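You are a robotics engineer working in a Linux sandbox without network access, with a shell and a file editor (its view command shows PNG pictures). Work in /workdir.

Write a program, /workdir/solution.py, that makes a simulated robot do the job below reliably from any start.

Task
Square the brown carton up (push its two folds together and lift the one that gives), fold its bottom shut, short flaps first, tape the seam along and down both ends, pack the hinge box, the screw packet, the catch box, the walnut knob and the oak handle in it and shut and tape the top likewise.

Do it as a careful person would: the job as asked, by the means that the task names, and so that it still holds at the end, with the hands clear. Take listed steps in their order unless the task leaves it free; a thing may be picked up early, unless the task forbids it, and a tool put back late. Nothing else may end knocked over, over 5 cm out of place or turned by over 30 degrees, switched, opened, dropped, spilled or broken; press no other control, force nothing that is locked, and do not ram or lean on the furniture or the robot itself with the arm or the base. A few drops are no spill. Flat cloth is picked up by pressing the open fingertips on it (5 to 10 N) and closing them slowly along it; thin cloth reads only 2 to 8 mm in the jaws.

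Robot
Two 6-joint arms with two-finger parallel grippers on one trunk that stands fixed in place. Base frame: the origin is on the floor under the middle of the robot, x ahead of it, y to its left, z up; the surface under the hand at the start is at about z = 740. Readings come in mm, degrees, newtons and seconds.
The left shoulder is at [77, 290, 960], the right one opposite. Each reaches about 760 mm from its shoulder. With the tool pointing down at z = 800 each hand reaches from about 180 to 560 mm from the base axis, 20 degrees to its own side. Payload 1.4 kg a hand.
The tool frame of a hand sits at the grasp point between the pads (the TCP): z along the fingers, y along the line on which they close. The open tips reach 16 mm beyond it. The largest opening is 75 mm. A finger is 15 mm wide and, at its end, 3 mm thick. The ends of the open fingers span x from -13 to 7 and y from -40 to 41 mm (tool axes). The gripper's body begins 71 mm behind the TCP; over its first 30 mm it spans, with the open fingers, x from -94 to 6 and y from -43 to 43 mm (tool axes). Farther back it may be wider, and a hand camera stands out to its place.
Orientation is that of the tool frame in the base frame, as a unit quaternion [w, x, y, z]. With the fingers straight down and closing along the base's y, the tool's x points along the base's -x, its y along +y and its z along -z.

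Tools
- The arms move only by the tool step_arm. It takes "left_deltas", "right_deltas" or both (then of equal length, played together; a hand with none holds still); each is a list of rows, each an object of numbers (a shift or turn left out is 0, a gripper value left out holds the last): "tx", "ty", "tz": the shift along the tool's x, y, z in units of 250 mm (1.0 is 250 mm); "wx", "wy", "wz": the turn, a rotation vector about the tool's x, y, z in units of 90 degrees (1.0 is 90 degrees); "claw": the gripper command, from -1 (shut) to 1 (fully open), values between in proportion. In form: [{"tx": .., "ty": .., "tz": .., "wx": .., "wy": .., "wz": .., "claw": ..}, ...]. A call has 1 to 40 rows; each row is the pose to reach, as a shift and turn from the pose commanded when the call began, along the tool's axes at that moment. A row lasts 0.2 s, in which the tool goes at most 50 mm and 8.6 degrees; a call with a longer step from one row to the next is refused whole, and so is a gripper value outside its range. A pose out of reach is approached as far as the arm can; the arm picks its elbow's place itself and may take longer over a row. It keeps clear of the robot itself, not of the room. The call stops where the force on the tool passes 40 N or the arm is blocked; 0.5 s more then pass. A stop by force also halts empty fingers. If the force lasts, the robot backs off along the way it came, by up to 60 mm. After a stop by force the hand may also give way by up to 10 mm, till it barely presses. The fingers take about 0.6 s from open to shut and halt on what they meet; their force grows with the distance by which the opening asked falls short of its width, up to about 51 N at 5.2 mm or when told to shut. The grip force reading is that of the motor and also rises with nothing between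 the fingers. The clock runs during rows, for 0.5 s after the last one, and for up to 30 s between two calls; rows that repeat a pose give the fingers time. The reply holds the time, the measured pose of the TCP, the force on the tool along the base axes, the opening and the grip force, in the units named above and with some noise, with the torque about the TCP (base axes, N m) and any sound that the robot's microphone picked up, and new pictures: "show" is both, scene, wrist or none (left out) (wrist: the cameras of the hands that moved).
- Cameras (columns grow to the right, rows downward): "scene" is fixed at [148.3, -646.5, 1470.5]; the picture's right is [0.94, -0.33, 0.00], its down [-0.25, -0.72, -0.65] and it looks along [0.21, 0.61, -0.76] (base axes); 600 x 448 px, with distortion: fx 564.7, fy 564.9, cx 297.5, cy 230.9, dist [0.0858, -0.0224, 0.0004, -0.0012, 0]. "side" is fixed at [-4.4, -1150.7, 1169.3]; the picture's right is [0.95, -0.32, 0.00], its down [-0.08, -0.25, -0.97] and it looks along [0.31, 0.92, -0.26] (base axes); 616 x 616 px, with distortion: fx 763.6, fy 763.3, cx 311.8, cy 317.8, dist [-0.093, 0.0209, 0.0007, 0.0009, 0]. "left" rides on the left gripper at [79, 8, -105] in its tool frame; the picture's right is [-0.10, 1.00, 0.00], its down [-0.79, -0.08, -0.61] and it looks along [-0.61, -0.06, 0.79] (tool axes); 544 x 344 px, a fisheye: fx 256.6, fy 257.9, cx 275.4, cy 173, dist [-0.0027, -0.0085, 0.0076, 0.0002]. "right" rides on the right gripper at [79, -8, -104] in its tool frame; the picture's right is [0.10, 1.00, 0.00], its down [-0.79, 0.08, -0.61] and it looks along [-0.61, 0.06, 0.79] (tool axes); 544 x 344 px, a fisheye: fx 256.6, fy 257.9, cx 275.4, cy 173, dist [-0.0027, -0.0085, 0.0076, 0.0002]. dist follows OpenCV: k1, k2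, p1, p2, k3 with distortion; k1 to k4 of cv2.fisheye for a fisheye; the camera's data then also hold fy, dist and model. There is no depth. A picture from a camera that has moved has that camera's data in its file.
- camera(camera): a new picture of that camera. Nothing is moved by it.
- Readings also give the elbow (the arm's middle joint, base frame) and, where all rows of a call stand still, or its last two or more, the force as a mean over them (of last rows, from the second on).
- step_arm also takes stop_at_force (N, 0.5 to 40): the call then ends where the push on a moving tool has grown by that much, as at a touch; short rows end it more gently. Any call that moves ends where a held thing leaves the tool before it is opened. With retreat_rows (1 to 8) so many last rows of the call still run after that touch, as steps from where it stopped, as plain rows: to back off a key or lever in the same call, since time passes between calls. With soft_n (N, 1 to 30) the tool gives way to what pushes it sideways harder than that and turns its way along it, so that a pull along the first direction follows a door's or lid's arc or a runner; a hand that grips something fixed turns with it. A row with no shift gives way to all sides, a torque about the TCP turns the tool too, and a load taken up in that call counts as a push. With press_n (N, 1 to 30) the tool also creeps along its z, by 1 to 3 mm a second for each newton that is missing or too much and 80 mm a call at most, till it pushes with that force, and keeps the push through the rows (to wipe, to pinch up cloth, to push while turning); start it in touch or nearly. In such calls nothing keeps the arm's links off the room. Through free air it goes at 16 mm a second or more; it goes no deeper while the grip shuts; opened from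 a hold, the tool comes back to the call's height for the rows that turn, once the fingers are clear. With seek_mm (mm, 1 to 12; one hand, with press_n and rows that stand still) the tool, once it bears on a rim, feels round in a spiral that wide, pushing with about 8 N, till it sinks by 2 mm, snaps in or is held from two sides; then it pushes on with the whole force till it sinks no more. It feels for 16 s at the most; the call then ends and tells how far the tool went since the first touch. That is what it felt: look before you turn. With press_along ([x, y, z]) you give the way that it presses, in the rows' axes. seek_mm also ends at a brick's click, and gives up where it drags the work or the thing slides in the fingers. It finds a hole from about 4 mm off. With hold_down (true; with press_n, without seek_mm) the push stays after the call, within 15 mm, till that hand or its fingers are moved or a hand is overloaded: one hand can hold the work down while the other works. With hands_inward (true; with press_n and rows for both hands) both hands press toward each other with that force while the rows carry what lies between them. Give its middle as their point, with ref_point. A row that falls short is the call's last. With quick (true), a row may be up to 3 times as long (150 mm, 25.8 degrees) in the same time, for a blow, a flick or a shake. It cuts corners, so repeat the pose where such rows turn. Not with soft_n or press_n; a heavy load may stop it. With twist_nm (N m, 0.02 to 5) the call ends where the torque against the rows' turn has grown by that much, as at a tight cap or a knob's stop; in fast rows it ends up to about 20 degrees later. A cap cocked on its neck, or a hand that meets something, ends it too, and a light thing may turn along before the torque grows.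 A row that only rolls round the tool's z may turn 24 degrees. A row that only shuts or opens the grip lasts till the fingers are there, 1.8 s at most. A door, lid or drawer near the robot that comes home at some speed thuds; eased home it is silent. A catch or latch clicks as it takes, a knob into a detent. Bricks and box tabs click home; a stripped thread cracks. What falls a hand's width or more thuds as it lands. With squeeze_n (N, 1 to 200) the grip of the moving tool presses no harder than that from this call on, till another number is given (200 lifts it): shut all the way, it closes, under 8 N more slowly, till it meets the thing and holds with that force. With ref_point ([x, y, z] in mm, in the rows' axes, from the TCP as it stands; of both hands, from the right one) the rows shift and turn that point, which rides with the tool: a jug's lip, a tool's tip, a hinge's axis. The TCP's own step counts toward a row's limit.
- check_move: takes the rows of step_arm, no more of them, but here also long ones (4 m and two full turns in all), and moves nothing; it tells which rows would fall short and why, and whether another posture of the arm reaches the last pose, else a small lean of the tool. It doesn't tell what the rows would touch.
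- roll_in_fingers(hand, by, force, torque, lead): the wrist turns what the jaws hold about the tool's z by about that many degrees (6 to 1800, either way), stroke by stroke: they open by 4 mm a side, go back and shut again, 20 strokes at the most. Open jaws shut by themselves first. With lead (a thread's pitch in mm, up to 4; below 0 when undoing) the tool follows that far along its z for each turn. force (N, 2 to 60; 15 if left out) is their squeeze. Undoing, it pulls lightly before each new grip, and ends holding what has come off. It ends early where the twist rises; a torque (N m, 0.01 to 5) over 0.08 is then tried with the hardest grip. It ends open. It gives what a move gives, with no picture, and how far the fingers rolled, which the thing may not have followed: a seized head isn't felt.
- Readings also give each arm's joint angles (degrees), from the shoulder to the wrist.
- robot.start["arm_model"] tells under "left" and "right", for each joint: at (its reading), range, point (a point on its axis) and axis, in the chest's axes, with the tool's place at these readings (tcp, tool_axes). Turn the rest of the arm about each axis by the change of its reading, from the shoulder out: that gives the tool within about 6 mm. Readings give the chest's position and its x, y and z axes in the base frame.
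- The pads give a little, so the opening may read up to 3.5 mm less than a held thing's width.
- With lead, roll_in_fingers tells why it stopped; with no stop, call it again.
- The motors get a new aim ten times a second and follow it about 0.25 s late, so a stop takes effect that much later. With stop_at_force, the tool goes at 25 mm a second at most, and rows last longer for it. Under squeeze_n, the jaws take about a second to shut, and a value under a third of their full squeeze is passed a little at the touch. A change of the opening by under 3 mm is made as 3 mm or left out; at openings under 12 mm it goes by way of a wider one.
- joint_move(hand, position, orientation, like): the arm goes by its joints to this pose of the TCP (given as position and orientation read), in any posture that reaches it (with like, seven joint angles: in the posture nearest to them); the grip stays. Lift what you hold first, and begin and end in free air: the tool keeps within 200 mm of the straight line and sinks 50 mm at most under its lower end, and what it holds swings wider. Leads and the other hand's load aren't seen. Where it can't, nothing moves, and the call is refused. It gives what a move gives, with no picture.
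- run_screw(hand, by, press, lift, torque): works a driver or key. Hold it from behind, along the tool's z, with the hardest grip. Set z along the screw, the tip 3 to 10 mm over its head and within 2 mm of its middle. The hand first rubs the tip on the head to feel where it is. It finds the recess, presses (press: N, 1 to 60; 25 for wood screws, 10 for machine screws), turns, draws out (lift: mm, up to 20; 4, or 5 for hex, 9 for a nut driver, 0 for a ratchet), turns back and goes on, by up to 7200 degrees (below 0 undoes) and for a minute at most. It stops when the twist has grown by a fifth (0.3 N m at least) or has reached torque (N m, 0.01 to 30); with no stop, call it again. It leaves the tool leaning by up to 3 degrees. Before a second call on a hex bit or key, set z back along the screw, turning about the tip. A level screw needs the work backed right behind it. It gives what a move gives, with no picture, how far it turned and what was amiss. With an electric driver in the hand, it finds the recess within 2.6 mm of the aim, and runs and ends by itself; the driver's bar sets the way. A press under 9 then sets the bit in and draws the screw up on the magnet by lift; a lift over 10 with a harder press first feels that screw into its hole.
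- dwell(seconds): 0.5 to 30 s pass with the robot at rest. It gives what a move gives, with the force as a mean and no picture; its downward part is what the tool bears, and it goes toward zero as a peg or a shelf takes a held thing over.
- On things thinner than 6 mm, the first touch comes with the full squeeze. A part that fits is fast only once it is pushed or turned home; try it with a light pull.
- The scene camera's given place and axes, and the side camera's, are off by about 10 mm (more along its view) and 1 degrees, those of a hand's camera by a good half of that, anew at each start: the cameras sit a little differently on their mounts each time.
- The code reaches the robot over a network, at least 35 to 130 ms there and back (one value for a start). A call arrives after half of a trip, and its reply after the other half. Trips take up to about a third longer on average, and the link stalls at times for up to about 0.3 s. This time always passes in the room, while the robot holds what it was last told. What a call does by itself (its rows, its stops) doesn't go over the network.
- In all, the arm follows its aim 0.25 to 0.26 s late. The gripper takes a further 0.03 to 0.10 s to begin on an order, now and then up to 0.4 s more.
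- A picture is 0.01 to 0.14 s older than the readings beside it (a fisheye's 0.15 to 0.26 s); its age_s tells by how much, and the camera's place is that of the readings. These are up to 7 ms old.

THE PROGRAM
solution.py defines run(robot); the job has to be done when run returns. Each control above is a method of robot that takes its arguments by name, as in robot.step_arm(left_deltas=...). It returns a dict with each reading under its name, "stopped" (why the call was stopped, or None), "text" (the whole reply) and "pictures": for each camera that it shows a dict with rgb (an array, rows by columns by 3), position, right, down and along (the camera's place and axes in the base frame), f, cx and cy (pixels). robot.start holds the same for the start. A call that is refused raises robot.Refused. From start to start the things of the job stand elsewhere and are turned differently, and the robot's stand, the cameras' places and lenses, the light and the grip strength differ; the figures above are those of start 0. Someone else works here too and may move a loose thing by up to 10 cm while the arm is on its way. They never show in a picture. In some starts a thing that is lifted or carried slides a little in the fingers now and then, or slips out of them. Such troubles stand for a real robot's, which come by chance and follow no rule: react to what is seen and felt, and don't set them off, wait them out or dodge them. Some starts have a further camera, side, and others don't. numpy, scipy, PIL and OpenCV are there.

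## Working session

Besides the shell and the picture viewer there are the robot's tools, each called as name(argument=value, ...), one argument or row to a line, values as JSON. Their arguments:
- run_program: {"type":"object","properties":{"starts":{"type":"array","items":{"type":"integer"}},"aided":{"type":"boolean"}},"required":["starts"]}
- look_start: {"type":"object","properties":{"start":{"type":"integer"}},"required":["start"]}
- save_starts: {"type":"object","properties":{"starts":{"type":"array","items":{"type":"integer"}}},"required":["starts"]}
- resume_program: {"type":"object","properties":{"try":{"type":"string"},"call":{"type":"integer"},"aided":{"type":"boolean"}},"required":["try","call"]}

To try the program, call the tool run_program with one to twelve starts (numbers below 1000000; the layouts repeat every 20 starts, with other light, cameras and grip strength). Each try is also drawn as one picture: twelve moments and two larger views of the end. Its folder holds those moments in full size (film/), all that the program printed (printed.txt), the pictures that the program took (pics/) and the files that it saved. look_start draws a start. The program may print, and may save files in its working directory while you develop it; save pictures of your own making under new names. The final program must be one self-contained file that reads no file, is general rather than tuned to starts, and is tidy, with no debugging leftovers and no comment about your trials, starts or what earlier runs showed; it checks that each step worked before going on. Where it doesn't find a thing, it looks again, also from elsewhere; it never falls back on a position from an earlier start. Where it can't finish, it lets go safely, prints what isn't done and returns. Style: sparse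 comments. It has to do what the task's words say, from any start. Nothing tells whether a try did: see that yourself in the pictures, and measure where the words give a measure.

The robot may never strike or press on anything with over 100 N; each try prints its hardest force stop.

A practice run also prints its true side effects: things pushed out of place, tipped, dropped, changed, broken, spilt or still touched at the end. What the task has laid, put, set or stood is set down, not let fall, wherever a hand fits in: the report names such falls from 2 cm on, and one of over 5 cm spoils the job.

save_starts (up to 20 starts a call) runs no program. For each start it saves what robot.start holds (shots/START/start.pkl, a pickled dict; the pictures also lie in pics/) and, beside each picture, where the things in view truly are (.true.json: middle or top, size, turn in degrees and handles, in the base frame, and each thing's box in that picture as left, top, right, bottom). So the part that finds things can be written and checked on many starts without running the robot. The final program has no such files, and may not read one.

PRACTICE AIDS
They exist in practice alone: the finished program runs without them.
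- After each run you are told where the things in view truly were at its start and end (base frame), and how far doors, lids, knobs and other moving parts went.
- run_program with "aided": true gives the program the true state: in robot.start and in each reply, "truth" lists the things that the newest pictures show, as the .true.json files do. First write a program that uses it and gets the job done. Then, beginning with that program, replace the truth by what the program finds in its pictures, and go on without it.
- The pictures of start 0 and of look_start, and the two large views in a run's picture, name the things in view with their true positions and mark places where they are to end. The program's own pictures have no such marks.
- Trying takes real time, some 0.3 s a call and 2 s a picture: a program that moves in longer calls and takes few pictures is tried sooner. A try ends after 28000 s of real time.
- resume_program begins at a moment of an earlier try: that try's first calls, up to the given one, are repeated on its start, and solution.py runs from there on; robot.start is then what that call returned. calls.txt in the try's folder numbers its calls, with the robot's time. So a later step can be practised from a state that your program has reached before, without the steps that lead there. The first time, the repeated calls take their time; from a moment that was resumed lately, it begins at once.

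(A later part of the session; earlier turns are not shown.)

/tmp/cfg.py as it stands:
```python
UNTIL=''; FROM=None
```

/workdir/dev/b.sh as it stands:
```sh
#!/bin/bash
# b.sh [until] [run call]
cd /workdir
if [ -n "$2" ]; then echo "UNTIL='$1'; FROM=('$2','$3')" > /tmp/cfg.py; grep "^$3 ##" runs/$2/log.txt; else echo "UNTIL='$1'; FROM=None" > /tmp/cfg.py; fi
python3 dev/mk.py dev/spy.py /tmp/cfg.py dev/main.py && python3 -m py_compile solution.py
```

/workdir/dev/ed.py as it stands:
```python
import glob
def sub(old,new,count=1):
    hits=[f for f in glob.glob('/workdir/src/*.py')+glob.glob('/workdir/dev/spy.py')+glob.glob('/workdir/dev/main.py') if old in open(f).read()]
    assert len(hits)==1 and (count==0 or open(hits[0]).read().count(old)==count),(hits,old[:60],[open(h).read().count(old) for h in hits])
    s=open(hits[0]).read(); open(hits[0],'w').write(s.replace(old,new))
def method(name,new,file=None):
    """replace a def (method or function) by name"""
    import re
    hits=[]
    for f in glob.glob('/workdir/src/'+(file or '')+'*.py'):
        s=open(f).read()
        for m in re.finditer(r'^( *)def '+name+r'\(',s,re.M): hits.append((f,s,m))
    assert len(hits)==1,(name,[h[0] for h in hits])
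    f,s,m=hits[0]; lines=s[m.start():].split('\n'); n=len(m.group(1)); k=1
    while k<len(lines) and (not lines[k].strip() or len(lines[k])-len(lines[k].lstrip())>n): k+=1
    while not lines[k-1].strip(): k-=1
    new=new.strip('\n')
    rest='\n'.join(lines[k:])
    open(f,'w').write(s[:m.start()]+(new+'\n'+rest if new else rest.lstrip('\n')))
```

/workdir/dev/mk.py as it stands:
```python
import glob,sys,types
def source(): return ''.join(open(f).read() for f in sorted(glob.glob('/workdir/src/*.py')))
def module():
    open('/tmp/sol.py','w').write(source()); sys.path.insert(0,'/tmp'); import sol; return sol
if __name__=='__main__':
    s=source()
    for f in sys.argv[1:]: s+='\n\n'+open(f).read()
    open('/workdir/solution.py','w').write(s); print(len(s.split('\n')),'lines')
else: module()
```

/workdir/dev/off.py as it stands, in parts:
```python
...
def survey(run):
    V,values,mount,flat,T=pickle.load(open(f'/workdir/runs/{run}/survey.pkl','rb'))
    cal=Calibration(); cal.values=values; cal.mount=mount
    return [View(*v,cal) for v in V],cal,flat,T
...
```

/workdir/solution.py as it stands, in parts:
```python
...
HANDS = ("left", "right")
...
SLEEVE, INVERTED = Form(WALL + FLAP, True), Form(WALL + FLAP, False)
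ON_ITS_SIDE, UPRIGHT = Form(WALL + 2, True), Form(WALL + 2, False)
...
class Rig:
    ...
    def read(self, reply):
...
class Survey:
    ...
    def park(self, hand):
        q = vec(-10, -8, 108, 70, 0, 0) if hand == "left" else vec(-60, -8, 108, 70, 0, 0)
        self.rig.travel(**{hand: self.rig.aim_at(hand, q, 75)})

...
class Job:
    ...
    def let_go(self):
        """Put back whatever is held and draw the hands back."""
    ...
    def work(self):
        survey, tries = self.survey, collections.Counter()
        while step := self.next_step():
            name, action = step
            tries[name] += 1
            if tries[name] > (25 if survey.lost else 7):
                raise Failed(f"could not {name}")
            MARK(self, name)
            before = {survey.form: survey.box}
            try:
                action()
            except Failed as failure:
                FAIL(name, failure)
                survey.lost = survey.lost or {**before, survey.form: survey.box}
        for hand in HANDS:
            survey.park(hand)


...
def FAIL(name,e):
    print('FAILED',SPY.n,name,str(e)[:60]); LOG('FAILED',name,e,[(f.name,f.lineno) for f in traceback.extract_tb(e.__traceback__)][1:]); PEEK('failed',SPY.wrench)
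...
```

```bash
cat /tmp/bash_jobs.1000/e6cd10682442/stdout; cd /workdir; cat dev/main.py; cat dev/spy.py
```

```text
073_start25 [584, 586] [ 612.5 -680.7  176.8    0. ] [ 566. -719.   37.] 0 0.54 False
079_start57 [217, 219] [ 459.4 -439.9   76.9  -90. ] [ 478. -444.   78.] 90 0.74 True
079_start57 [227, 229] [ 458.8 -440.    77.3  -90. ] [ 478. -444.   78.] 90 0.77 True
079_start57 [245, 247] [ 471.4 -442.8   68.3   90. ] [ 478. -444.   78.] 90 0.54 False
079_start57 [249, 251] [ 459.4 -440.3   76.7  -90. ] [ 478. -444.   78.] 90 0.81 True
079_start57 [255, 257] [ 459.  -439.3   77.4  -90. ] [ 478. -444.   78.] 90 0.78 True
079_start57 [280, 282] [ 458.8 -444.7   81.1  -90. ] [ 480. -446.   82.] 90 0.79 True
079_start57 [286, 288] [ 470.  -442.5   77.1  -90. ] [ 480. -446.   82.] 90 0.68 False
079_start57 [308, 310] [ 457.3 -455.8   82.   -90. ] [ 479. -452.   82.] 90 0.81 False
079_start57 [312, 314] [ 459.7 -450.3   80.5  -90. ] [ 479. -452.   82.] 90 0.76 True
079_start57 [316, 318] [ 461.9 -447.3   80.5  -90. ] [ 479. -452.   82.] 90 0.76 True
079_start57 [320, 322] [ 455.7 -456.5   82.2  -90. ] [ 479. -452.   82.] 90 0.79 True
079_start57 [340, 342] [ 457.3 -455.7   81.9  -90. ] [ 479. -452.   82.] 90 0.79 False
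079_start57 [344, 346] [ 459.3 -450.8   80.5  -90. ] [ 479. -452.   82.] 90 0.77 True
079_start57 [348, 350] [ 462.2 -447.5   80.3  -90. ] [ 479. -452.   82.] 90 0.77 True
079_start57 [352, 354] [ 456.4 -456.1   82.   -90. ] [ 479. -452.   82.] 90 0.81 True
079_start57 [372, 374] [ 456.1 -456.    82.5  -90. ] [ 479. -452.   82.] 90 0.80 False
079_start57 [376, 378] [ 458.9 -449.3   81.4  -90. ] [ 479. -452.   82.] 90 0.73 True
079_start57 [380, 382] [ 461.  -448.2   80.5  -90. ] [ 479. -452.   82.] 90 0.78 True
079_start57 [384, 386] [ 456.  -456.3   82.2  -90. ] [ 479. -452.   82.] 90 0.80 True
079_start57 [404, 406] [ 456.6 -455.7   82.2  -90. ] [ 479. -452.   82.] 90 0.81 False
079_start57 [408, 410] [ 458.9 -450.8   80.9  -90. ] [ 479. -452.   82.] 90 0.77 True
079_start57 [412, 414] [ 461.5 -448.2   80.3  -90. ] [ 479. -452.   82.] 90 0.76 True
079_start57 [416, 418] [ 456.3 -456.3   82.   -90. ] [ 479. -452.   82.] 90 0.78 True
079_start57 [436, 438] [ 457.2 -454.9   81.9  -90. ] [ 479. -452.   82.] 90 0.82 False
079_start57 [440, 442] [ 459.  -450.6   80.9  -90. ] [ 479. -452.   82.] 90 0.77 True
079_start57 [444, 446] [ 462.  -448.1   80.1  -90. ] [ 479. -452.   82.] 90 0.74 True
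079_start57 [448, 450] [ 456.1 -456.2   82.1  -90. ] [ 479. -452.   82.] 90 0.80 True
086_start57 [257, 259] [ 425.9 -507.6  337.9 -180. ] [ 415. -537.  -22.] 176 0.84 False
086_start57 [261, 263] [ 426.8 -502.   337.2 -180. ] [ 416. -530.  -23.] 174 0.87 False
086_start57 [267, 269] [ 425.9 -491.1  336.3 -180. ] [ 416. -520.  -24.] 176 0.82 True
086_start57 [271, 273] [ 428.5 -485.7  334.5 -180. ] [ 416. -514.  -25.] 176 0.66 True
086_start57 [284, 286] [ 414.5 -475.5  315.6  -90. ] [ 403. -487.  -45.] 90 0.76 True
def run(robot):
    r=spy(robot); job=RESTORE(*FROM) if FROM else Job(r)
    try: job.work(); PEEK('## done')
    except StopIteration: pass
    except Exception as e: FAIL('END',e)
import pickle,time,os,traceback,sys
np.set_printoptions(precision=1,suppress=True,linewidth=220)
SPY=None
def LOG(*a):
    s=' '.join(f'{x:.2f}' if isinstance(x,(float,np.floating)) else str(x) for x in a)
    if SPY: open('log.txt','a').write(f'{SPY.n} {s}\n')
    else: print(s)
def TRUE():
    if not SPY or not SPY.T: return ''
    s=SPY; c=s.T.get('brown carton',{})
    o=f"| C{c.get('centre')} y{c.get('yaw')} t{c.get('tilt')}{'' if 'brown carton' in s.fresh else '?'} ".replace('.0','')
    for k,t in sorted(s.T.items(),key=lambda kv:kv[0].split()[::-1]):
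        if 'now' in t and 'back wall' not in k: o+=''.join(w[0] for w in k.split())[:2]+f"{t['now']:.0f}{'' if k in s.fresh else '?'} "
    return o
def PEEK(*a,cam='scene'):
    if SPY and SPY.aided: SPY.camera(cam); LOG(*a,TRUE())
    else: LOG(*a)
class Spy:
    def __init__(s,robot):
        s.r=robot; s.wrench=None; s.n=0; s.T={}; s.fresh=set(); s.Refused=robot.Refused; s.start=robot.start; s.aided='truth' in robot.start; s.see(robot.start)
    def see(s,r):
        if r.get('truth') and r.get('pictures'):
            s.fresh={t['name'].replace('brown carton ','') for t in r['truth']}
            for t in r['truth']: s.T[t['name'].replace('brown carton ','')]=t
    def call(s,k,**kw):
        r=getattr(s.r,k)(**kw); s.n+=1; s.see(r)
        if k!='camera':
            s.wrench=[r.get(h+q) for h in HANDS for q in ('_wrist_force','_moment')]
            e=[l for l in r['text'].split('\n') if not l.startswith(('stops so far','clock','left_','right_','chest','left joints allow','right joints allow'))]
            if e: LOG('  >',' ; '.join(e)[:400])
        return r
    def camera(s,camera): return s.call('camera',camera=camera)
    def __getattr__(s,k): return lambda **kw: s.call(k,**kw)
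def spy(robot):
    global SPY
    SPY=Spy(robot); os.makedirs('views',exist_ok=True); look=Rig.look
    def look2(rig,name,lens=None):
        v=look(rig,name,lens); v.n=SPY.n
        L={k:x for k,x in v.lens.items() if k!='rgb'}; L['jpg']=cv2.imencode('.jpg',v.lens['rgb'],[1,97,cv2.IMWRITE_JPEG_SAMPLING_FACTOR,cv2.IMWRITE_JPEG_SAMPLING_FACTOR_444])[1]
        pickle.dump((name,L,dict(rig.joints),dict(rig.opening),rig.calibration.values,rig.calibration.mount,SPY.T,SPY.fresh),open(f'views/{SPY.n:03d}_{name}.pkl','wb'))
        return v
    Rig.look=look2
    return SPY
def TAPE(job,label):
    r=job.rig; R=r.where('right').axes@WORK_GRIP.axes.T
    PEEK(label,job.box.local(r.where("left").point),r.force["left"],job.roller(),r.force["right"]@turn(Z,job.box.yaw),round(np.degrees(np.arcsin(-R[2,0]))))
def ITEMS(job):
    if SPY and SPY.T: LOG('items',*[f"{f.name[:4]}{job.box.local(vec(*t['centre'])).round()+(0,0,93)} t{t['tilt']:.0f}" for f in FITTINGS if (t:=SPY.T.get(f.name)) and f.name not in [g.name for g in job.unpacked]])
def WHERE(name):
    t=SPY.T.get(name) if SPY else None
    return f"| {t['centre']} {t['yaw']} t{t.get('tilt')}{'' if name in SPY.fresh else '?'}".replace('.0','') if t else ''
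def BOX():
    K=('brown carton','back wall','left wall','right wall')
    if not SPY or any(k not in SPY.T for k in K): return ''
    P=[vec(*SPY.T[k]['centre']) for k in K]; F=[k in SPY.fresh for k in K]
    c=(P[2]+P[3])/2 if F[2] and F[3] else (P[0]+P[1])/2
    return f"| {c[:2]} {azimuth(P[3]-P[2]):.1f}{'' if all(F) else ''.join('01'[f] for f in F)}"
import io
class PK(pickle.Pickler):
    def persistent_id(s,o):
        if o is SPY: return 'SPY'
        if isinstance(o,type) and globals().get(o.__name__) is o and o.__module__==Aim.__module__: return o.__name__
class UP(pickle.Unpickler):
    def persistent_load(s,k): return globals()[k]
def MARK(job,label):
    os.makedirs('state',exist_ok=True); PK(open(f'state/{SPY.n}.pkl','wb')).dump((job,SPY.n,SPY.T)); LOG('##',label,round(time.time()-T0))
    if UNTIL and UNTIL in label: raise StopIteration
def FAIL(name,e):
    print('FAILED',SPY.n,name,str(e)[:60]); LOG('FAILED',name,e,[(f.name,f.lineno) for f in traceback.extract_tb(e.__traceback__)][1:]); PEEK('failed',SPY.wrench)
def RESTORE(run,label):
    job,SPY.n,SPY.T=UP(open(f'/workdir/runs/{run}/state/{label}.pkl','rb')).load()
    if len(job.survey.gun)==3:
        job.survey.gun=np.r_[job.survey.gun,0]
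        if job.gun_home is not None: job.gun_home=np.r_[job.gun_home,0]
    return job
T0=time.time()
```

```bash
cd /workdir && cat src/10_geometry.py; sed -n '1,/def take_gun/p' src/80_job.py
```

```text
"""Square a flat carton up, tape its bottom, pack five fittings and tape its top (mm, degrees, N)."""
import collections
import functools
import itertools
import re
from typing import NamedTuple

import cv2
import numpy as np
from scipy.spatial.transform import Rotation

X, Y, Z = np.eye(3)
HANDS = ("left", "right")
TABLE = 740
CORNERS = np.array(list(itertools.product((0, 1), repeat=3)), float)
CUBE_FACES = np.array([[0, 1, 3, 2], [4, 5, 7, 6], [0, 1, 5, 4], [2, 3, 7, 6], [0, 2, 6, 4], [1, 3, 7, 5]])


class Failed(Exception):
    """A step did not work."""


class Slipped(Failed):
    """A hand has lost what it held."""


def vec(*values):
    return np.array(values, float)


def norm(v):
    return np.linalg.norm(v, axis=-1)


def wrap(angle, period=360):
    return (angle + period / 2) % period - period / 2


def azimuth(v):
    return np.degrees(np.arctan2(v[1], v[0]))


def heading(angle):
    """Level unit vectors along an azimuth and to its left."""
    c, s = np.cos(np.radians(angle)), np.sin(np.radians(angle))
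    return vec(c, s, 0), vec(-s, c, 0)


def turn(axis, angle):
    x, y, z = axis
    k = np.array([[0, -z, y], [z, 0, -x], [-y, x, 0]])
    angle = np.radians(angle)
    return np.eye(3) + np.sin(angle) * k + (1 - np.cos(angle)) * k @ k


def turn_by(rotvec):
    angle = norm(rotvec)
    return turn(rotvec / angle, angle) if angle > 1e-9 else np.eye(3)


def lean(az, tilt, roll=0):
    """Tool axes with the fingers leaning from straight down toward an azimuth, camera underneath at roll 0."""
    return turn(Z, az) @ turn(Y, 180 - tilt) @ turn(Z, roll)


def block(x0, x1, y0, y1, z0, z1):
    return (vec(x0, y0, z0) + CORNERS * vec(x1 - x0, y1 - y0, z1 - z0))[CUBE_FACES]


# ---------------------------------------------------------------- the job

NEAR_RISE = 32


def choose(options, spare, enough=12):
    """The first option with enough room to spare, else the roomiest."""
    best = None
    for option in options:
        room = spare(option)
        if room >= enough:
            return option, room
        if best is None or room > best[1]:
            best = option, room
    return best


class Job:
    def __init__(self, robot):
        self.rig = Rig(robot)
        self.survey = Survey(self.rig)
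        self.gun_home = self.gun_grip = self.taken_at = None
        self.taped, self.freshly_taped = set(), False
        self.unpacked = list(FITTINGS)

    @property
    def box(self):
        return Box(*self.survey.box[:3], 0 if self.survey.form.lying else self.survey.form.rim)

    def spare(self, paths, *touched, load=None, other=None, also=()):
        solids = [*self.rig.obstacles("table", *touched), solid(0 * Z, -2e3, 2e3, -2e3, 2e3, -500, -14), *also]
        return min(self.rig.ease(hand, aim, solids, load, other) for hand, path in paths.items() for aim in path)

    def approach(self, **aims):
        self.rig.travel(**aims)
        self.survey.confirm_carton()

    def first_look(self):
        self.survey.calibrate()
        self.survey.find_gun()
        self.survey.find_fittings()

    # ------------------------------------------------------------ where to work

    def room_to_work(self, box):
        """Room to spare in all that is still to be done to the box where it stands."""
        rig, load = self.rig, WORK_GRIP.load
        room = min(self.spare(both(box.short, (-35, 52, 20), (38, -36), (11, -36, 17)), "carton"),
                   self.spare(both(box.long, (90, 52), (23, 6)), "carton"))
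        if room < -10:
            return room
        gun = [box.roll(WORK_GRIP, *step) for step in ((130, -45, 90), (-108, -46, NEAR_RISE), (-108, -46, 62))]
        sides = rim_of(placed(box, block(-95, 95, -65, 65, 20, 20)), 5)
        room = min(room, self.spare({"right": gun}, "carton", "gun", load=load),
                   distances(sides, rig.obstacles("table", "carton", "board")).min() - 30,
                   distances(sides - 16 * Z, rig.obstacles("table", "carton")).min())
        for hold, step in ((box.straddle(5), (45, 17, 74)), (box.hold(0, 48, 4), (-30, 15, 52)),
                           (box.hold(45, 8, 4), (-90, 12, 39))):
            beside = rig.spheres("right", rig.posture("right", box.roll(WORK_GRIP, *step)), 22, load)
            room = min(room, self.spare({"left": [hold]}, "carton", other=beside))
        if box.rim == UPRIGHT.rim and self.unpacked:
            packing = [box.inside(*step) for step in ((58, -13, -58, 19), (-57, -13, -65, -5), (-15, -13, 105, 20))]
            room = min(room, self.spare({"left": packing}, "carton"))
        return room

    def workplace(self, form):
        spots = [Box(x, y, yaw, form.rim) for x in range(370, 460, 20) for y in range(-180, -10, 20) for yaw in (-44, -48)]
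        box, room = choose(spots, self.room_to_work, np.inf)
        LOG("workplace", box, room)
        return box

    def cramped(self):
        room = self.room_to_work(self.box)
        LOG("room to work", room)
        return room < 4 and room < self.room_to_work(self.workplace(self.survey.form)) - 8

    def move_box(self):
        self.carry(self.workplace(self.survey.form), self.survey.form.rim - 22)

    def carry(self, goal, height):
        self.bear(self.box._replace(rim=height), goal._replace(rim=height),
                  [(0, 25, 40), (0, 0, 15), (0, 0), (0, 0, 0, 6), (0, 12, 0, 6)],
                  [(0, 12, 0, 6), (0, -1, 0, 6), (0, 0), (0, 15, 40)])
        self.survey.find_box(self.survey.form, np.r_[goal[:3], self.survey.box[3:]])

    def bear(self, box, goal, taking, leaving):
        """Take the box by its end walls between both hands, bring it to a goal and leave it there."""
        stations = [Box(*between) for between in np.linspace(box, goal, 4)[1:-1]]
        steps = [*itertools.product([box], taking), *itertools.product(stations, leaving[:1]),
                 *itertools.product([goal], leaving)]
        stances = sorted(itertools.product((60, 75, 45, 30), range(-60, 61, 15)),
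                         key=lambda stance: abs(stance[0] - 60) + abs(stance[1]))

        def core(place):
            return bounds(place, self.survey.form.shape(np.r_[place[:3], 0, np.maximum(self.survey.box[4:], 0)]), -12)

        def spare(hand, stance):
            return min(self.spare({hand: [place.end(hand, stance, *step)]}, "carton", also=[core(place)])
                       for place, step in steps)

        chosen = {hand: choose(stances, functools.partial(spare, hand), 6)[0] for hand in HANDS}
        LOG("bear", *[(stance, round(spare(hand, stance))) for hand, stance in chosen.items()])
        first, *rest = ({hand: place.end(hand, chosen[hand], *step) for hand in HANDS} for place, step in steps)
        self.approach(**first)
        for aims in rest:
            self.rig.glide(step=7, **aims)

    # ------------------------------------------------------------ squaring up

    def room_to_square(self, flat, *without):
        left, right = Fold("left", flat), Fold("right", flat)
        poses = {"left": [left.outside(18, 0), left.outside(18, 50), left.squeeze(0, 28)],
                 "right": [right.outside(18, 0), right.outside(18, 50), right.squeeze(0, 28), right.squeeze(90, 5),
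                           right.squeeze(138, 0, 6, 36, 108, 10)]}
        swept = rim_of(placed(flat, block(-125, 224, -114, 114, 4, 4)[4:5]), 8)
        room = distances(swept, self.rig.obstacles("table", "carton", *without)).min() - 5
        pinch = Box(*flat, 0).pinch(-20, -102, 132, 45, 35, 60)
        return room if room < 0 else min(room, self.spare(poses, "carton", *without),
                                         self.spare({"left": [pinch, pinch.backed(50)]}, "carton") - 8)

    def squaring_place(self, *without):
        """The nearest place with room to square the carton even if it is slid a little amiss."""
        spots = [vec(x, y, yaw) for x in range(360, 450, 20) for y in range(-190, -50, 20) for yaw in range(-104, -70, 8)]

        def spare(spot):
            room = self.room_to_square(spot, *without)
            return room - 50 if room < 0 else min(room, self.room_to_square(spot + (14, 0, -4), *without) + 10)

        return choose(sorted(spots, key=lambda spot: norm((spot - self.survey.flat) * (1, 1, 2))), spare, 13)

    def place_flat(self):
        self.survey.find_flat()
        for least in (6, -2, -2):
            LOG("room to square", self.room_to_square(self.survey.flat))
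            if self.room_to_square(self.survey.flat) >= least:
                break
            self.slide_flat()

    def slide_flat(self):
        """Slide the flat carton between both hands to where they have room to square it."""
        rig, flat = self.rig, self.survey.flat
        goal, room = self.squaring_place()
        if room < 6 and room < self.squaring_place("gun")[1] - 3:
            self.shift_gun(self.survey.gun + np.r_[110 * heading(self.survey.wall[2])[0], 0])
            goal, room = self.squaring_place()
        LOG("flat goal", goal, room)
        stances = sorted(itertools.product((30, 15, 42, 0, -15), range(-45, 46, 15), (0, -40, 40, -80, 80)),
                         key=lambda stance: abs(stance[0] - 30) + abs(stance[1]) + abs(stance[2]))

        def spare(fold):
            return self.spare({fold.hand: [fold.outside(14, 0), fold.outside(14, 50),
                                           fold._replace(flat=goal).outside(14, 0)]}, "carton")

        folds = [choose([Fold(hand, flat, 2, *stance) for stance in stances], spare, 10) for hand in HANDS]
        LOG("stances", [(*fold[3:], round(room)) for fold, room in folds])
        folds = self.reach_folds([fold for fold, _ in folds], 14)
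        self.squeeze(folds, (0, 0), (0, 6))
        rig.glide(step=8, **{fold.hand: [fold._replace(flat=spot).squeeze(0, 6) for spot in np.linspace(flat, goal, 5)]
                             + [fold._replace(flat=goal).outside(*step) for step in ((8, 3), (14, 50))] for fold in folds})
        rig.room["carton"], self.survey.flat = [bounds(goal, flat_shape(goal))], goal
        self.survey.find_flat()

    def reach_folds(self, folds, gap):
        self.approach(**{fold.hand: fold.outside(gap, 50) for fold in folds})
        felt = self.rig.settle(**{fold.hand: fold.outside(gap, 4) for fold in folds})
        folds = [fold._replace(floor=felt[fold.hand].point[2] - TABLE) for fold in folds]
        LOG("floor", *[fold.floor for fold in folds], *self.rig.force.values(), *self.rig.opening.values())
        if max(fold.floor for fold in folds) > 10:
            raise Failed("the fingertips did not reach the table beside the carton")
        self.rig.glide(step=5, **{fold.hand: fold.outside(gap - 4, 2 - SIDE[fold.hand]) for fold in folds})
        return folds

    def squeeze(self, folds, *steps):
        """Gives the way from the left fingertips to the right ones, in the carton's axes."""
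        self.rig.glide(step=6, spin=2, **{fold.hand: [fold.squeeze(*step) for step in steps] for fold in folds})
        return (self.rig.where("right").point - self.rig.where("left").point) @ turn(Z, folds[0].flat[2])

    def lift_fold(self, folds, up):
        """Push the folds together, `up` mm over the table, and lift. Pushed off its crease, a fold stays locked."""
        before = self.squeeze(folds, (0, 0, up), (0, 10, up))
        PEEK("push", up, before, self.rig.where("right").point[2] - TABLE - folds[1].floor, *self.rig.force.values())
        for force, rise in ((18, 1), (25, 4), (30, 8)):
            if before[0] < 308:
                return False
            before = self.squeeze(folds, (0, force, up + rise))
            PEEK("push", force, before, *self.rig.force.values())
        rising = (0, 29, up + 13), (8, 22), (12, 19), (17, 16), (23, 14), (30, 12)
        after = self.squeeze(folds, *rising)
        PEEK("thirty", norm(before) - norm(after), after, *self.rig.force.values())
        if 4 < norm(before) - norm(after) < 20:
            return True
        self.squeeze(folds, (15, 10), (0, 6))
        return False

    def unlock(self):
        for up in (4.5, 6.5, 2.5, 8, 5):
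            self.place_flat()
            folds = self.reach_folds([Fold(hand, self.survey.flat) for hand in HANDS], 18)
            if self.lift_fold(folds, up):
                return folds
            self.back_off()
        raise Failed("the carton's fold did not give")

    def reach_under_fold(self):
        """Take up a carton that has sprung part of the way back."""
        flat = np.r_[self.box.at(HALF_WIDTH * heading(self.survey.box[3])[0][1], 0, 0)[:2], self.box.yaw]
        folds = self.reach_folds([Fold(hand, flat) for hand in HANDS], 18)
        self.squeeze(folds, *[(angle, angle / 5, 3, 0, 120) for angle in range(0, 40, 10)])
        return folds

    def square(self):
        """Raise the end wall, then bend it well past upright so that it springs back square."""
        rig = self.rig
        folds, radius = (self.reach_under_fold(), 120) if self.survey.form else (self.unlock(), 130)
        left, right = folds
        self.survey.expect(SLEEVE, np.r_[left.flat, -5, np.zeros(4)])
        try:
            self.squeeze(folds, *[(angle, 410 / angle, 3, 0, radius) for angle in (40, 50, 60, 70, 80, 86)])
        except Failed:
            self.squeeze(folds, (40, 4), (20, 4), (0, 0), (0, 0, 3, 0, 150))
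            raise
        self.squeeze(folds, *[(86, 4, 3, opening, radius, 1) for opening in (12, 24, 36)],
                     (88, 4, 3, 36, 120, 2), (92, 4, 3, 36, 108, 5), (100, 3, 4, 36, 106, 9))
        PEEK("cradle", rig.force["right"])
        rig.glide(step=25, left=[left.outside(25, 20), left.outside(60, 80), left._replace(across=-40).outside(125, 120)])
        rig.glide(step=6, right=[right.squeeze(angle, 0, 6, 36, 108, 10) for angle in (110, 120, 130, 138)])
        rig.wait(6)
        PEEK("over", rig.force["right"])
        rig.glide(step=8, right=[*(right.squeeze(angle, 0, 6, 36, 108, 3) for angle in range(130, 80, -10)),
                                 right.squeeze(76, 0, 18, 36, 112), right.aim(150, 190, opening=36)])
        self.survey.find_box()

    def back_off(self):
        """Draw both hands back and up, or else away from the robot and from each other."""
        rig = self.rig
        for hand in HANDS:
            here, other = rig.where(hand), rig.other_arm(hand)
            back = -here.axes[:, 2]
            shifts = 40 * back + 45 * Z, 70 * back, 50 * Z, 25 * back, vec(40, 0, 40), vec(0, 40 * SIDE[hand], 40), 0 * Z

            def spare(shift):
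                return min(rig.ease(hand, here.moved(share * shift), rig.room["body"], rig.load[hand], other)
                           for share in (0.5, 1))

            rig.glide(**{hand: [here, here.moved(choose(shifts, spare, 0)[0])]})

    # ------------------------------------------------------------ standing the box up and turning it over

    def upend(self):
        """Pinch the lying box's upper flap, lift till the box hangs from it, and set it down at the workplace."""
        form = INVERTED if self.survey.form == SLEEVE else UPRIGHT
        rig, goal = self.rig, self.workplace(form)
        height = form.rim + FLAP - 12

        def path(option):
            pitch, swing, along = option
            box, (skew, _, _, flap, _) = self.box, self.survey.box[3:]
            top, edge = 2 * HALF_WIDTH * heading(skew)[1], (FLAP - 12) * heading(flap)[0]
            grasp = box.pinch(along + top[0] / 2, -WALL / 2 - edge[0], top[1] + 2 - edge[1], pitch, swing, 60)
            along += top[0] / 2
            between, diagonal = Box(*np.mean([box, goal], axis=0)[:3], 0), vec(top[1], height - 2, 0)
            landing = [turn(Z, tilt) @ diagonal + vec(-top[1] / 2 - tilt / 2, -form.rim, 0) for tilt in (20, 13, 6, 0)]
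            return [grasp.backed(50), grasp, box.pinch(along, -77, norm(diagonal) - 30, 35, swing),
                    between.pinch(along, 10, norm(diagonal) + 14, 8, swing),
                    goal.pinch(along, landing[0][0], landing[0][1] + 18, 3, swing),
                    *(goal.pinch(along, across, up, 3, swing) for across, up, _ in landing)]

        options = list(itertools.product((55, 45), (35, 50), (-20, 0)))
        option, room = choose(options, lambda option: self.spare({"left": path(option)}, "carton"), 16)
        LOG("pinch", option, room)
        if room < 12:
            self.carry(self.lying_place(), 95)
            option, room = choose(options, lambda option: self.spare({"left": path(option)}, "carton"), 16)
        before, grasp, *way = path(option)
        self.survey.park("right")
        self.approach(left=before)
        rig.glide(left=grasp)
        rig.grip("left", 0, 25)
        PEEK("pinched", rig.opening["left"], rig.force["left"])
        if rig.opening["left"] < 1:
            raise Failed("the flap is not between the fingers")
        rig.load["left"] = Load(2.5)
        self.survey.expect(form, np.r_[goal[:3], self.survey.box[3:]])
        rig.glide(step=15, spin=4, left=way[:3])
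        PEEK("hang", rig.opening["left"], rig.force["left"])
        rig.glide(step=8, left=way[3:])
        PEEK("down", rig.opening["left"], rig.force["left"])
        rig.release("left", 50)
        rig.glide(step=20, left=way[-1]._replace(opening=50).backed(70))
        self.survey.find_box()

    def lying_place(self):
        """Where the lying box clears the placard and its flap is easy to pinch."""
        reach = self.survey.form.rim - WALL / 2

        def spare(box):
            corners = np.array([box.at(along, reach, 0) for along in (-95, 0, 95)])
            return min(self.spare({"left": [box.pinch(0, -102, 132, 45, 35, 60).backed(50)]}, "carton"),
                       distances(corners, self.rig.room["placard"]).min())

        return choose([Box(x, -110, -88, 0) for x in range(420, 350, -10)], spare, 30)[0]

    def tip_over(self):
        """Lift the taped box by two off-centre points, so that it swings onto its side."""
        goal = self.lying_place()
        self.bear(self.box._replace(rim=0), goal,
                  [(-38, 123, 40), (-38, 100, 18), (-38, 100), (-38, 100, 0, 6), (0, 154, 0, 6)],
                  [(-16, 154, 0, 6), (-16, 103, 0, 6), (-16, 103), (-16, 120, 40)])
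        self.survey.find_box(ON_ITS_SIDE, np.r_[goal[:3], np.zeros(5)])

    # ------------------------------------------------------------ flaps

    def fold_short_flaps(self):
        """Fold both in at once, and crease them by closing the jaws on wall and flap."""
        rig, box = self.rig, self.box
        self.approach(left=box.short("left", -50, 100, 20), right=box.short("right", -45, 52, 20, across=-110))
        rig.glide(step=20, **both(box.short, (-38, 52, 20)))
        PEEK("ready", *rig.force.values())
        rig.glide(step=10, **both(box.short, (0, 48, 30, 2), (20, 42, 50, 5, 2), (35, 30, 65, 3, 5), (42, 8, 75, 0, 6),
                                  (40, -15, 75, -2, 5), (38, -36, 75, -4, 4)))
        PEEK("in", *rig.force.values())
        closest, squeeze = ((11, -36, 17), 200) if self.survey.form == INVERTED else ((19, -36, 22), 24)
        rig.glide(rest=3, squeeze=squeeze, **both(box.short, (39, -36, 45), (26, -36, 32), closest))
        rig.wait(6)
        PEEK("pliers", *rig.force.values(), *rig.opening.values())
        rig.glide(rest=3, **both(box.short, (42, -34)))
        rig.glide(**both(box.short, (38, 26, 70), (-30, 40, 20)))
        rig.glide(step=25, left=box.short("left", -50, 100, 20), right=box.short("right", -45, 45, 20, across=-130))
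        self.survey.box[[5, 7]] = 90
        self.survey.find_box()

    def fold_long_flaps(self):
        """Both at once, so that the box stays put; one that is folded already is held flat for the other."""
        rig, box = self.rig, self.box
        folded = {"left": self.survey.box[6] > 33, "right": self.survey.box[4] > 33}
        paths = both(box.long, (95, 50), (68, 52, 1), (58, 51, 5, 1), (50, 48, 6, 2), (40, 44, 6, 4), (33, 39, 5, 6),
                     (27, 28, 4, 8), (24, 18, 2, 10), (23, 6, 0, 12))
        self.approach(left=box.long("left", 115, 60), right=box.long("right", 130, 60))
        for first in sorted(set(folded.values()), reverse=True):
            rig.glide(step=8, **{hand: paths[hand] for hand in HANDS if folded[hand] == first})
        rig.wait(6)
        PEEK("pressed", *[box.local(rig.where(hand).point) for hand in HANDS], *rig.force.values())
        rig.glide(step=15, **both(box.long, (45, 55), (100, 75)))
        self.survey.box[[4, 6]] = 50
        self.survey.find_box()
        if max(self.survey.box[4::2]) < 33:
            self.fold_short_flaps()

    # ------------------------------------------------------------ the tape gun

    def take_gun(self, grip):
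```

```bash
cd /workdir && cat > /tmp/e.py <<'E'
from ed import *
sub('''        for hand in HANDS:
            survey.park(hand)
''','''        for hand in HANDS:
            survey.park(hand)

    def left_to_do(self):
        parts = {"square the carton": self.survey.form is None,
                 "shut and tape the bottom": INVERTED not in self.taped,
                 **{f"pack the {fitting.name}": True for fitting in self.unpacked},
                 "shut and tape the top": UPRIGHT not in self.taped}
        return [part for part, undone in parts.items() if undone] or ["put the tape gun back and clear the hands"]


def run(robot):
    job = Job(robot)
    try:
        job.work()
    except Exception as failure:
        print(f"Stopped: {failure}. Not done: {', '.join(job.left_to_do())}.")
        with contextlib.suppress(Failed):
            job.let_go()
    else:
        print("The carton is packed and taped.")
''')
sub("import collections\n","import collections\nimport contextlib\n")
sub("            except Failed as failure:\n                FAIL","            except (Failed, ValueError) as failure:\n                FAIL")
E
dev/py /tmp/e.py
cat > dev/final.py <<'E'
import ast,glob,sys
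s=''.join(open(f).read() for f in sorted(glob.glob('/workdir/src/*.py')))
L=s.split('\n'); drop=set()
for n in ast.walk(ast.parse(s)):
    if isinstance(n,ast.Expr) and isinstance(n.value,ast.Call) and getattr(n.value.func,'id','') in('LOG','PEEK','TAPE','ITEMS','MARK'):
        drop|=set(range(n.lineno-1,n.end_lineno))
s='\n'.join(l for i,l in enumerate(L) if i not in drop).replace('FAIL(name, failure)','print(f"Trying to {name}: {failure}.")')
t=ast.parse(s)
names=[n for n in ast.walk(t) if isinstance(n,ast.Name)]
loads={n.id for n in names if isinstance(n.ctx,ast.Load)}|{n.attr for n in ast.walk(t) if isinstance(n,ast.Attribute) and isinstance(n.ctx,ast.Load)}
assert not loads&{'LOG','PEEK','TAPE','ITEMS','MARK','FAIL','TRUE','BOX','WHERE'}
for f in ast.walk(t):
    if isinstance(f,(ast.FunctionDef,ast.ClassDef)) and f.name not in loads and f.name not in('run','__init__'): print('unused def',f.name)
    if isinstance(f,ast.FunctionDef):
        N=[n for n in ast.walk(f) if isinstance(n,ast.Name)]
        u=({n.id for n in N if isinstance(n.ctx,ast.Store)}|{a.arg for a in f.args.args})-{n.id for n in N if isinstance(n.ctx,ast.Load)}-{'_'}
        if u: print('unused in',f.name,u)
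print('unused globals',{n.id for b in t.body if isinstance(b,ast.Assign) for n in ast.walk(b) if isinstance(n,ast.Name) and isinstance(n.ctx,ast.Store)}-loads)
out=sys.argv[1] if len(sys.argv)>1 else '/workdir/solution.py'
open(out,'w').write(s); print(len(s.split('\n')),'lines, longest',max(map(len,s.split('\n'))))
E
python3 dev/final.py /tmp/final.py; dev/b.sh
```

```text
unused in workplace {'room'}
unused in grasp_of {'rig'}
unused globals set()
2051 lines, longest 134
2183 lines
```

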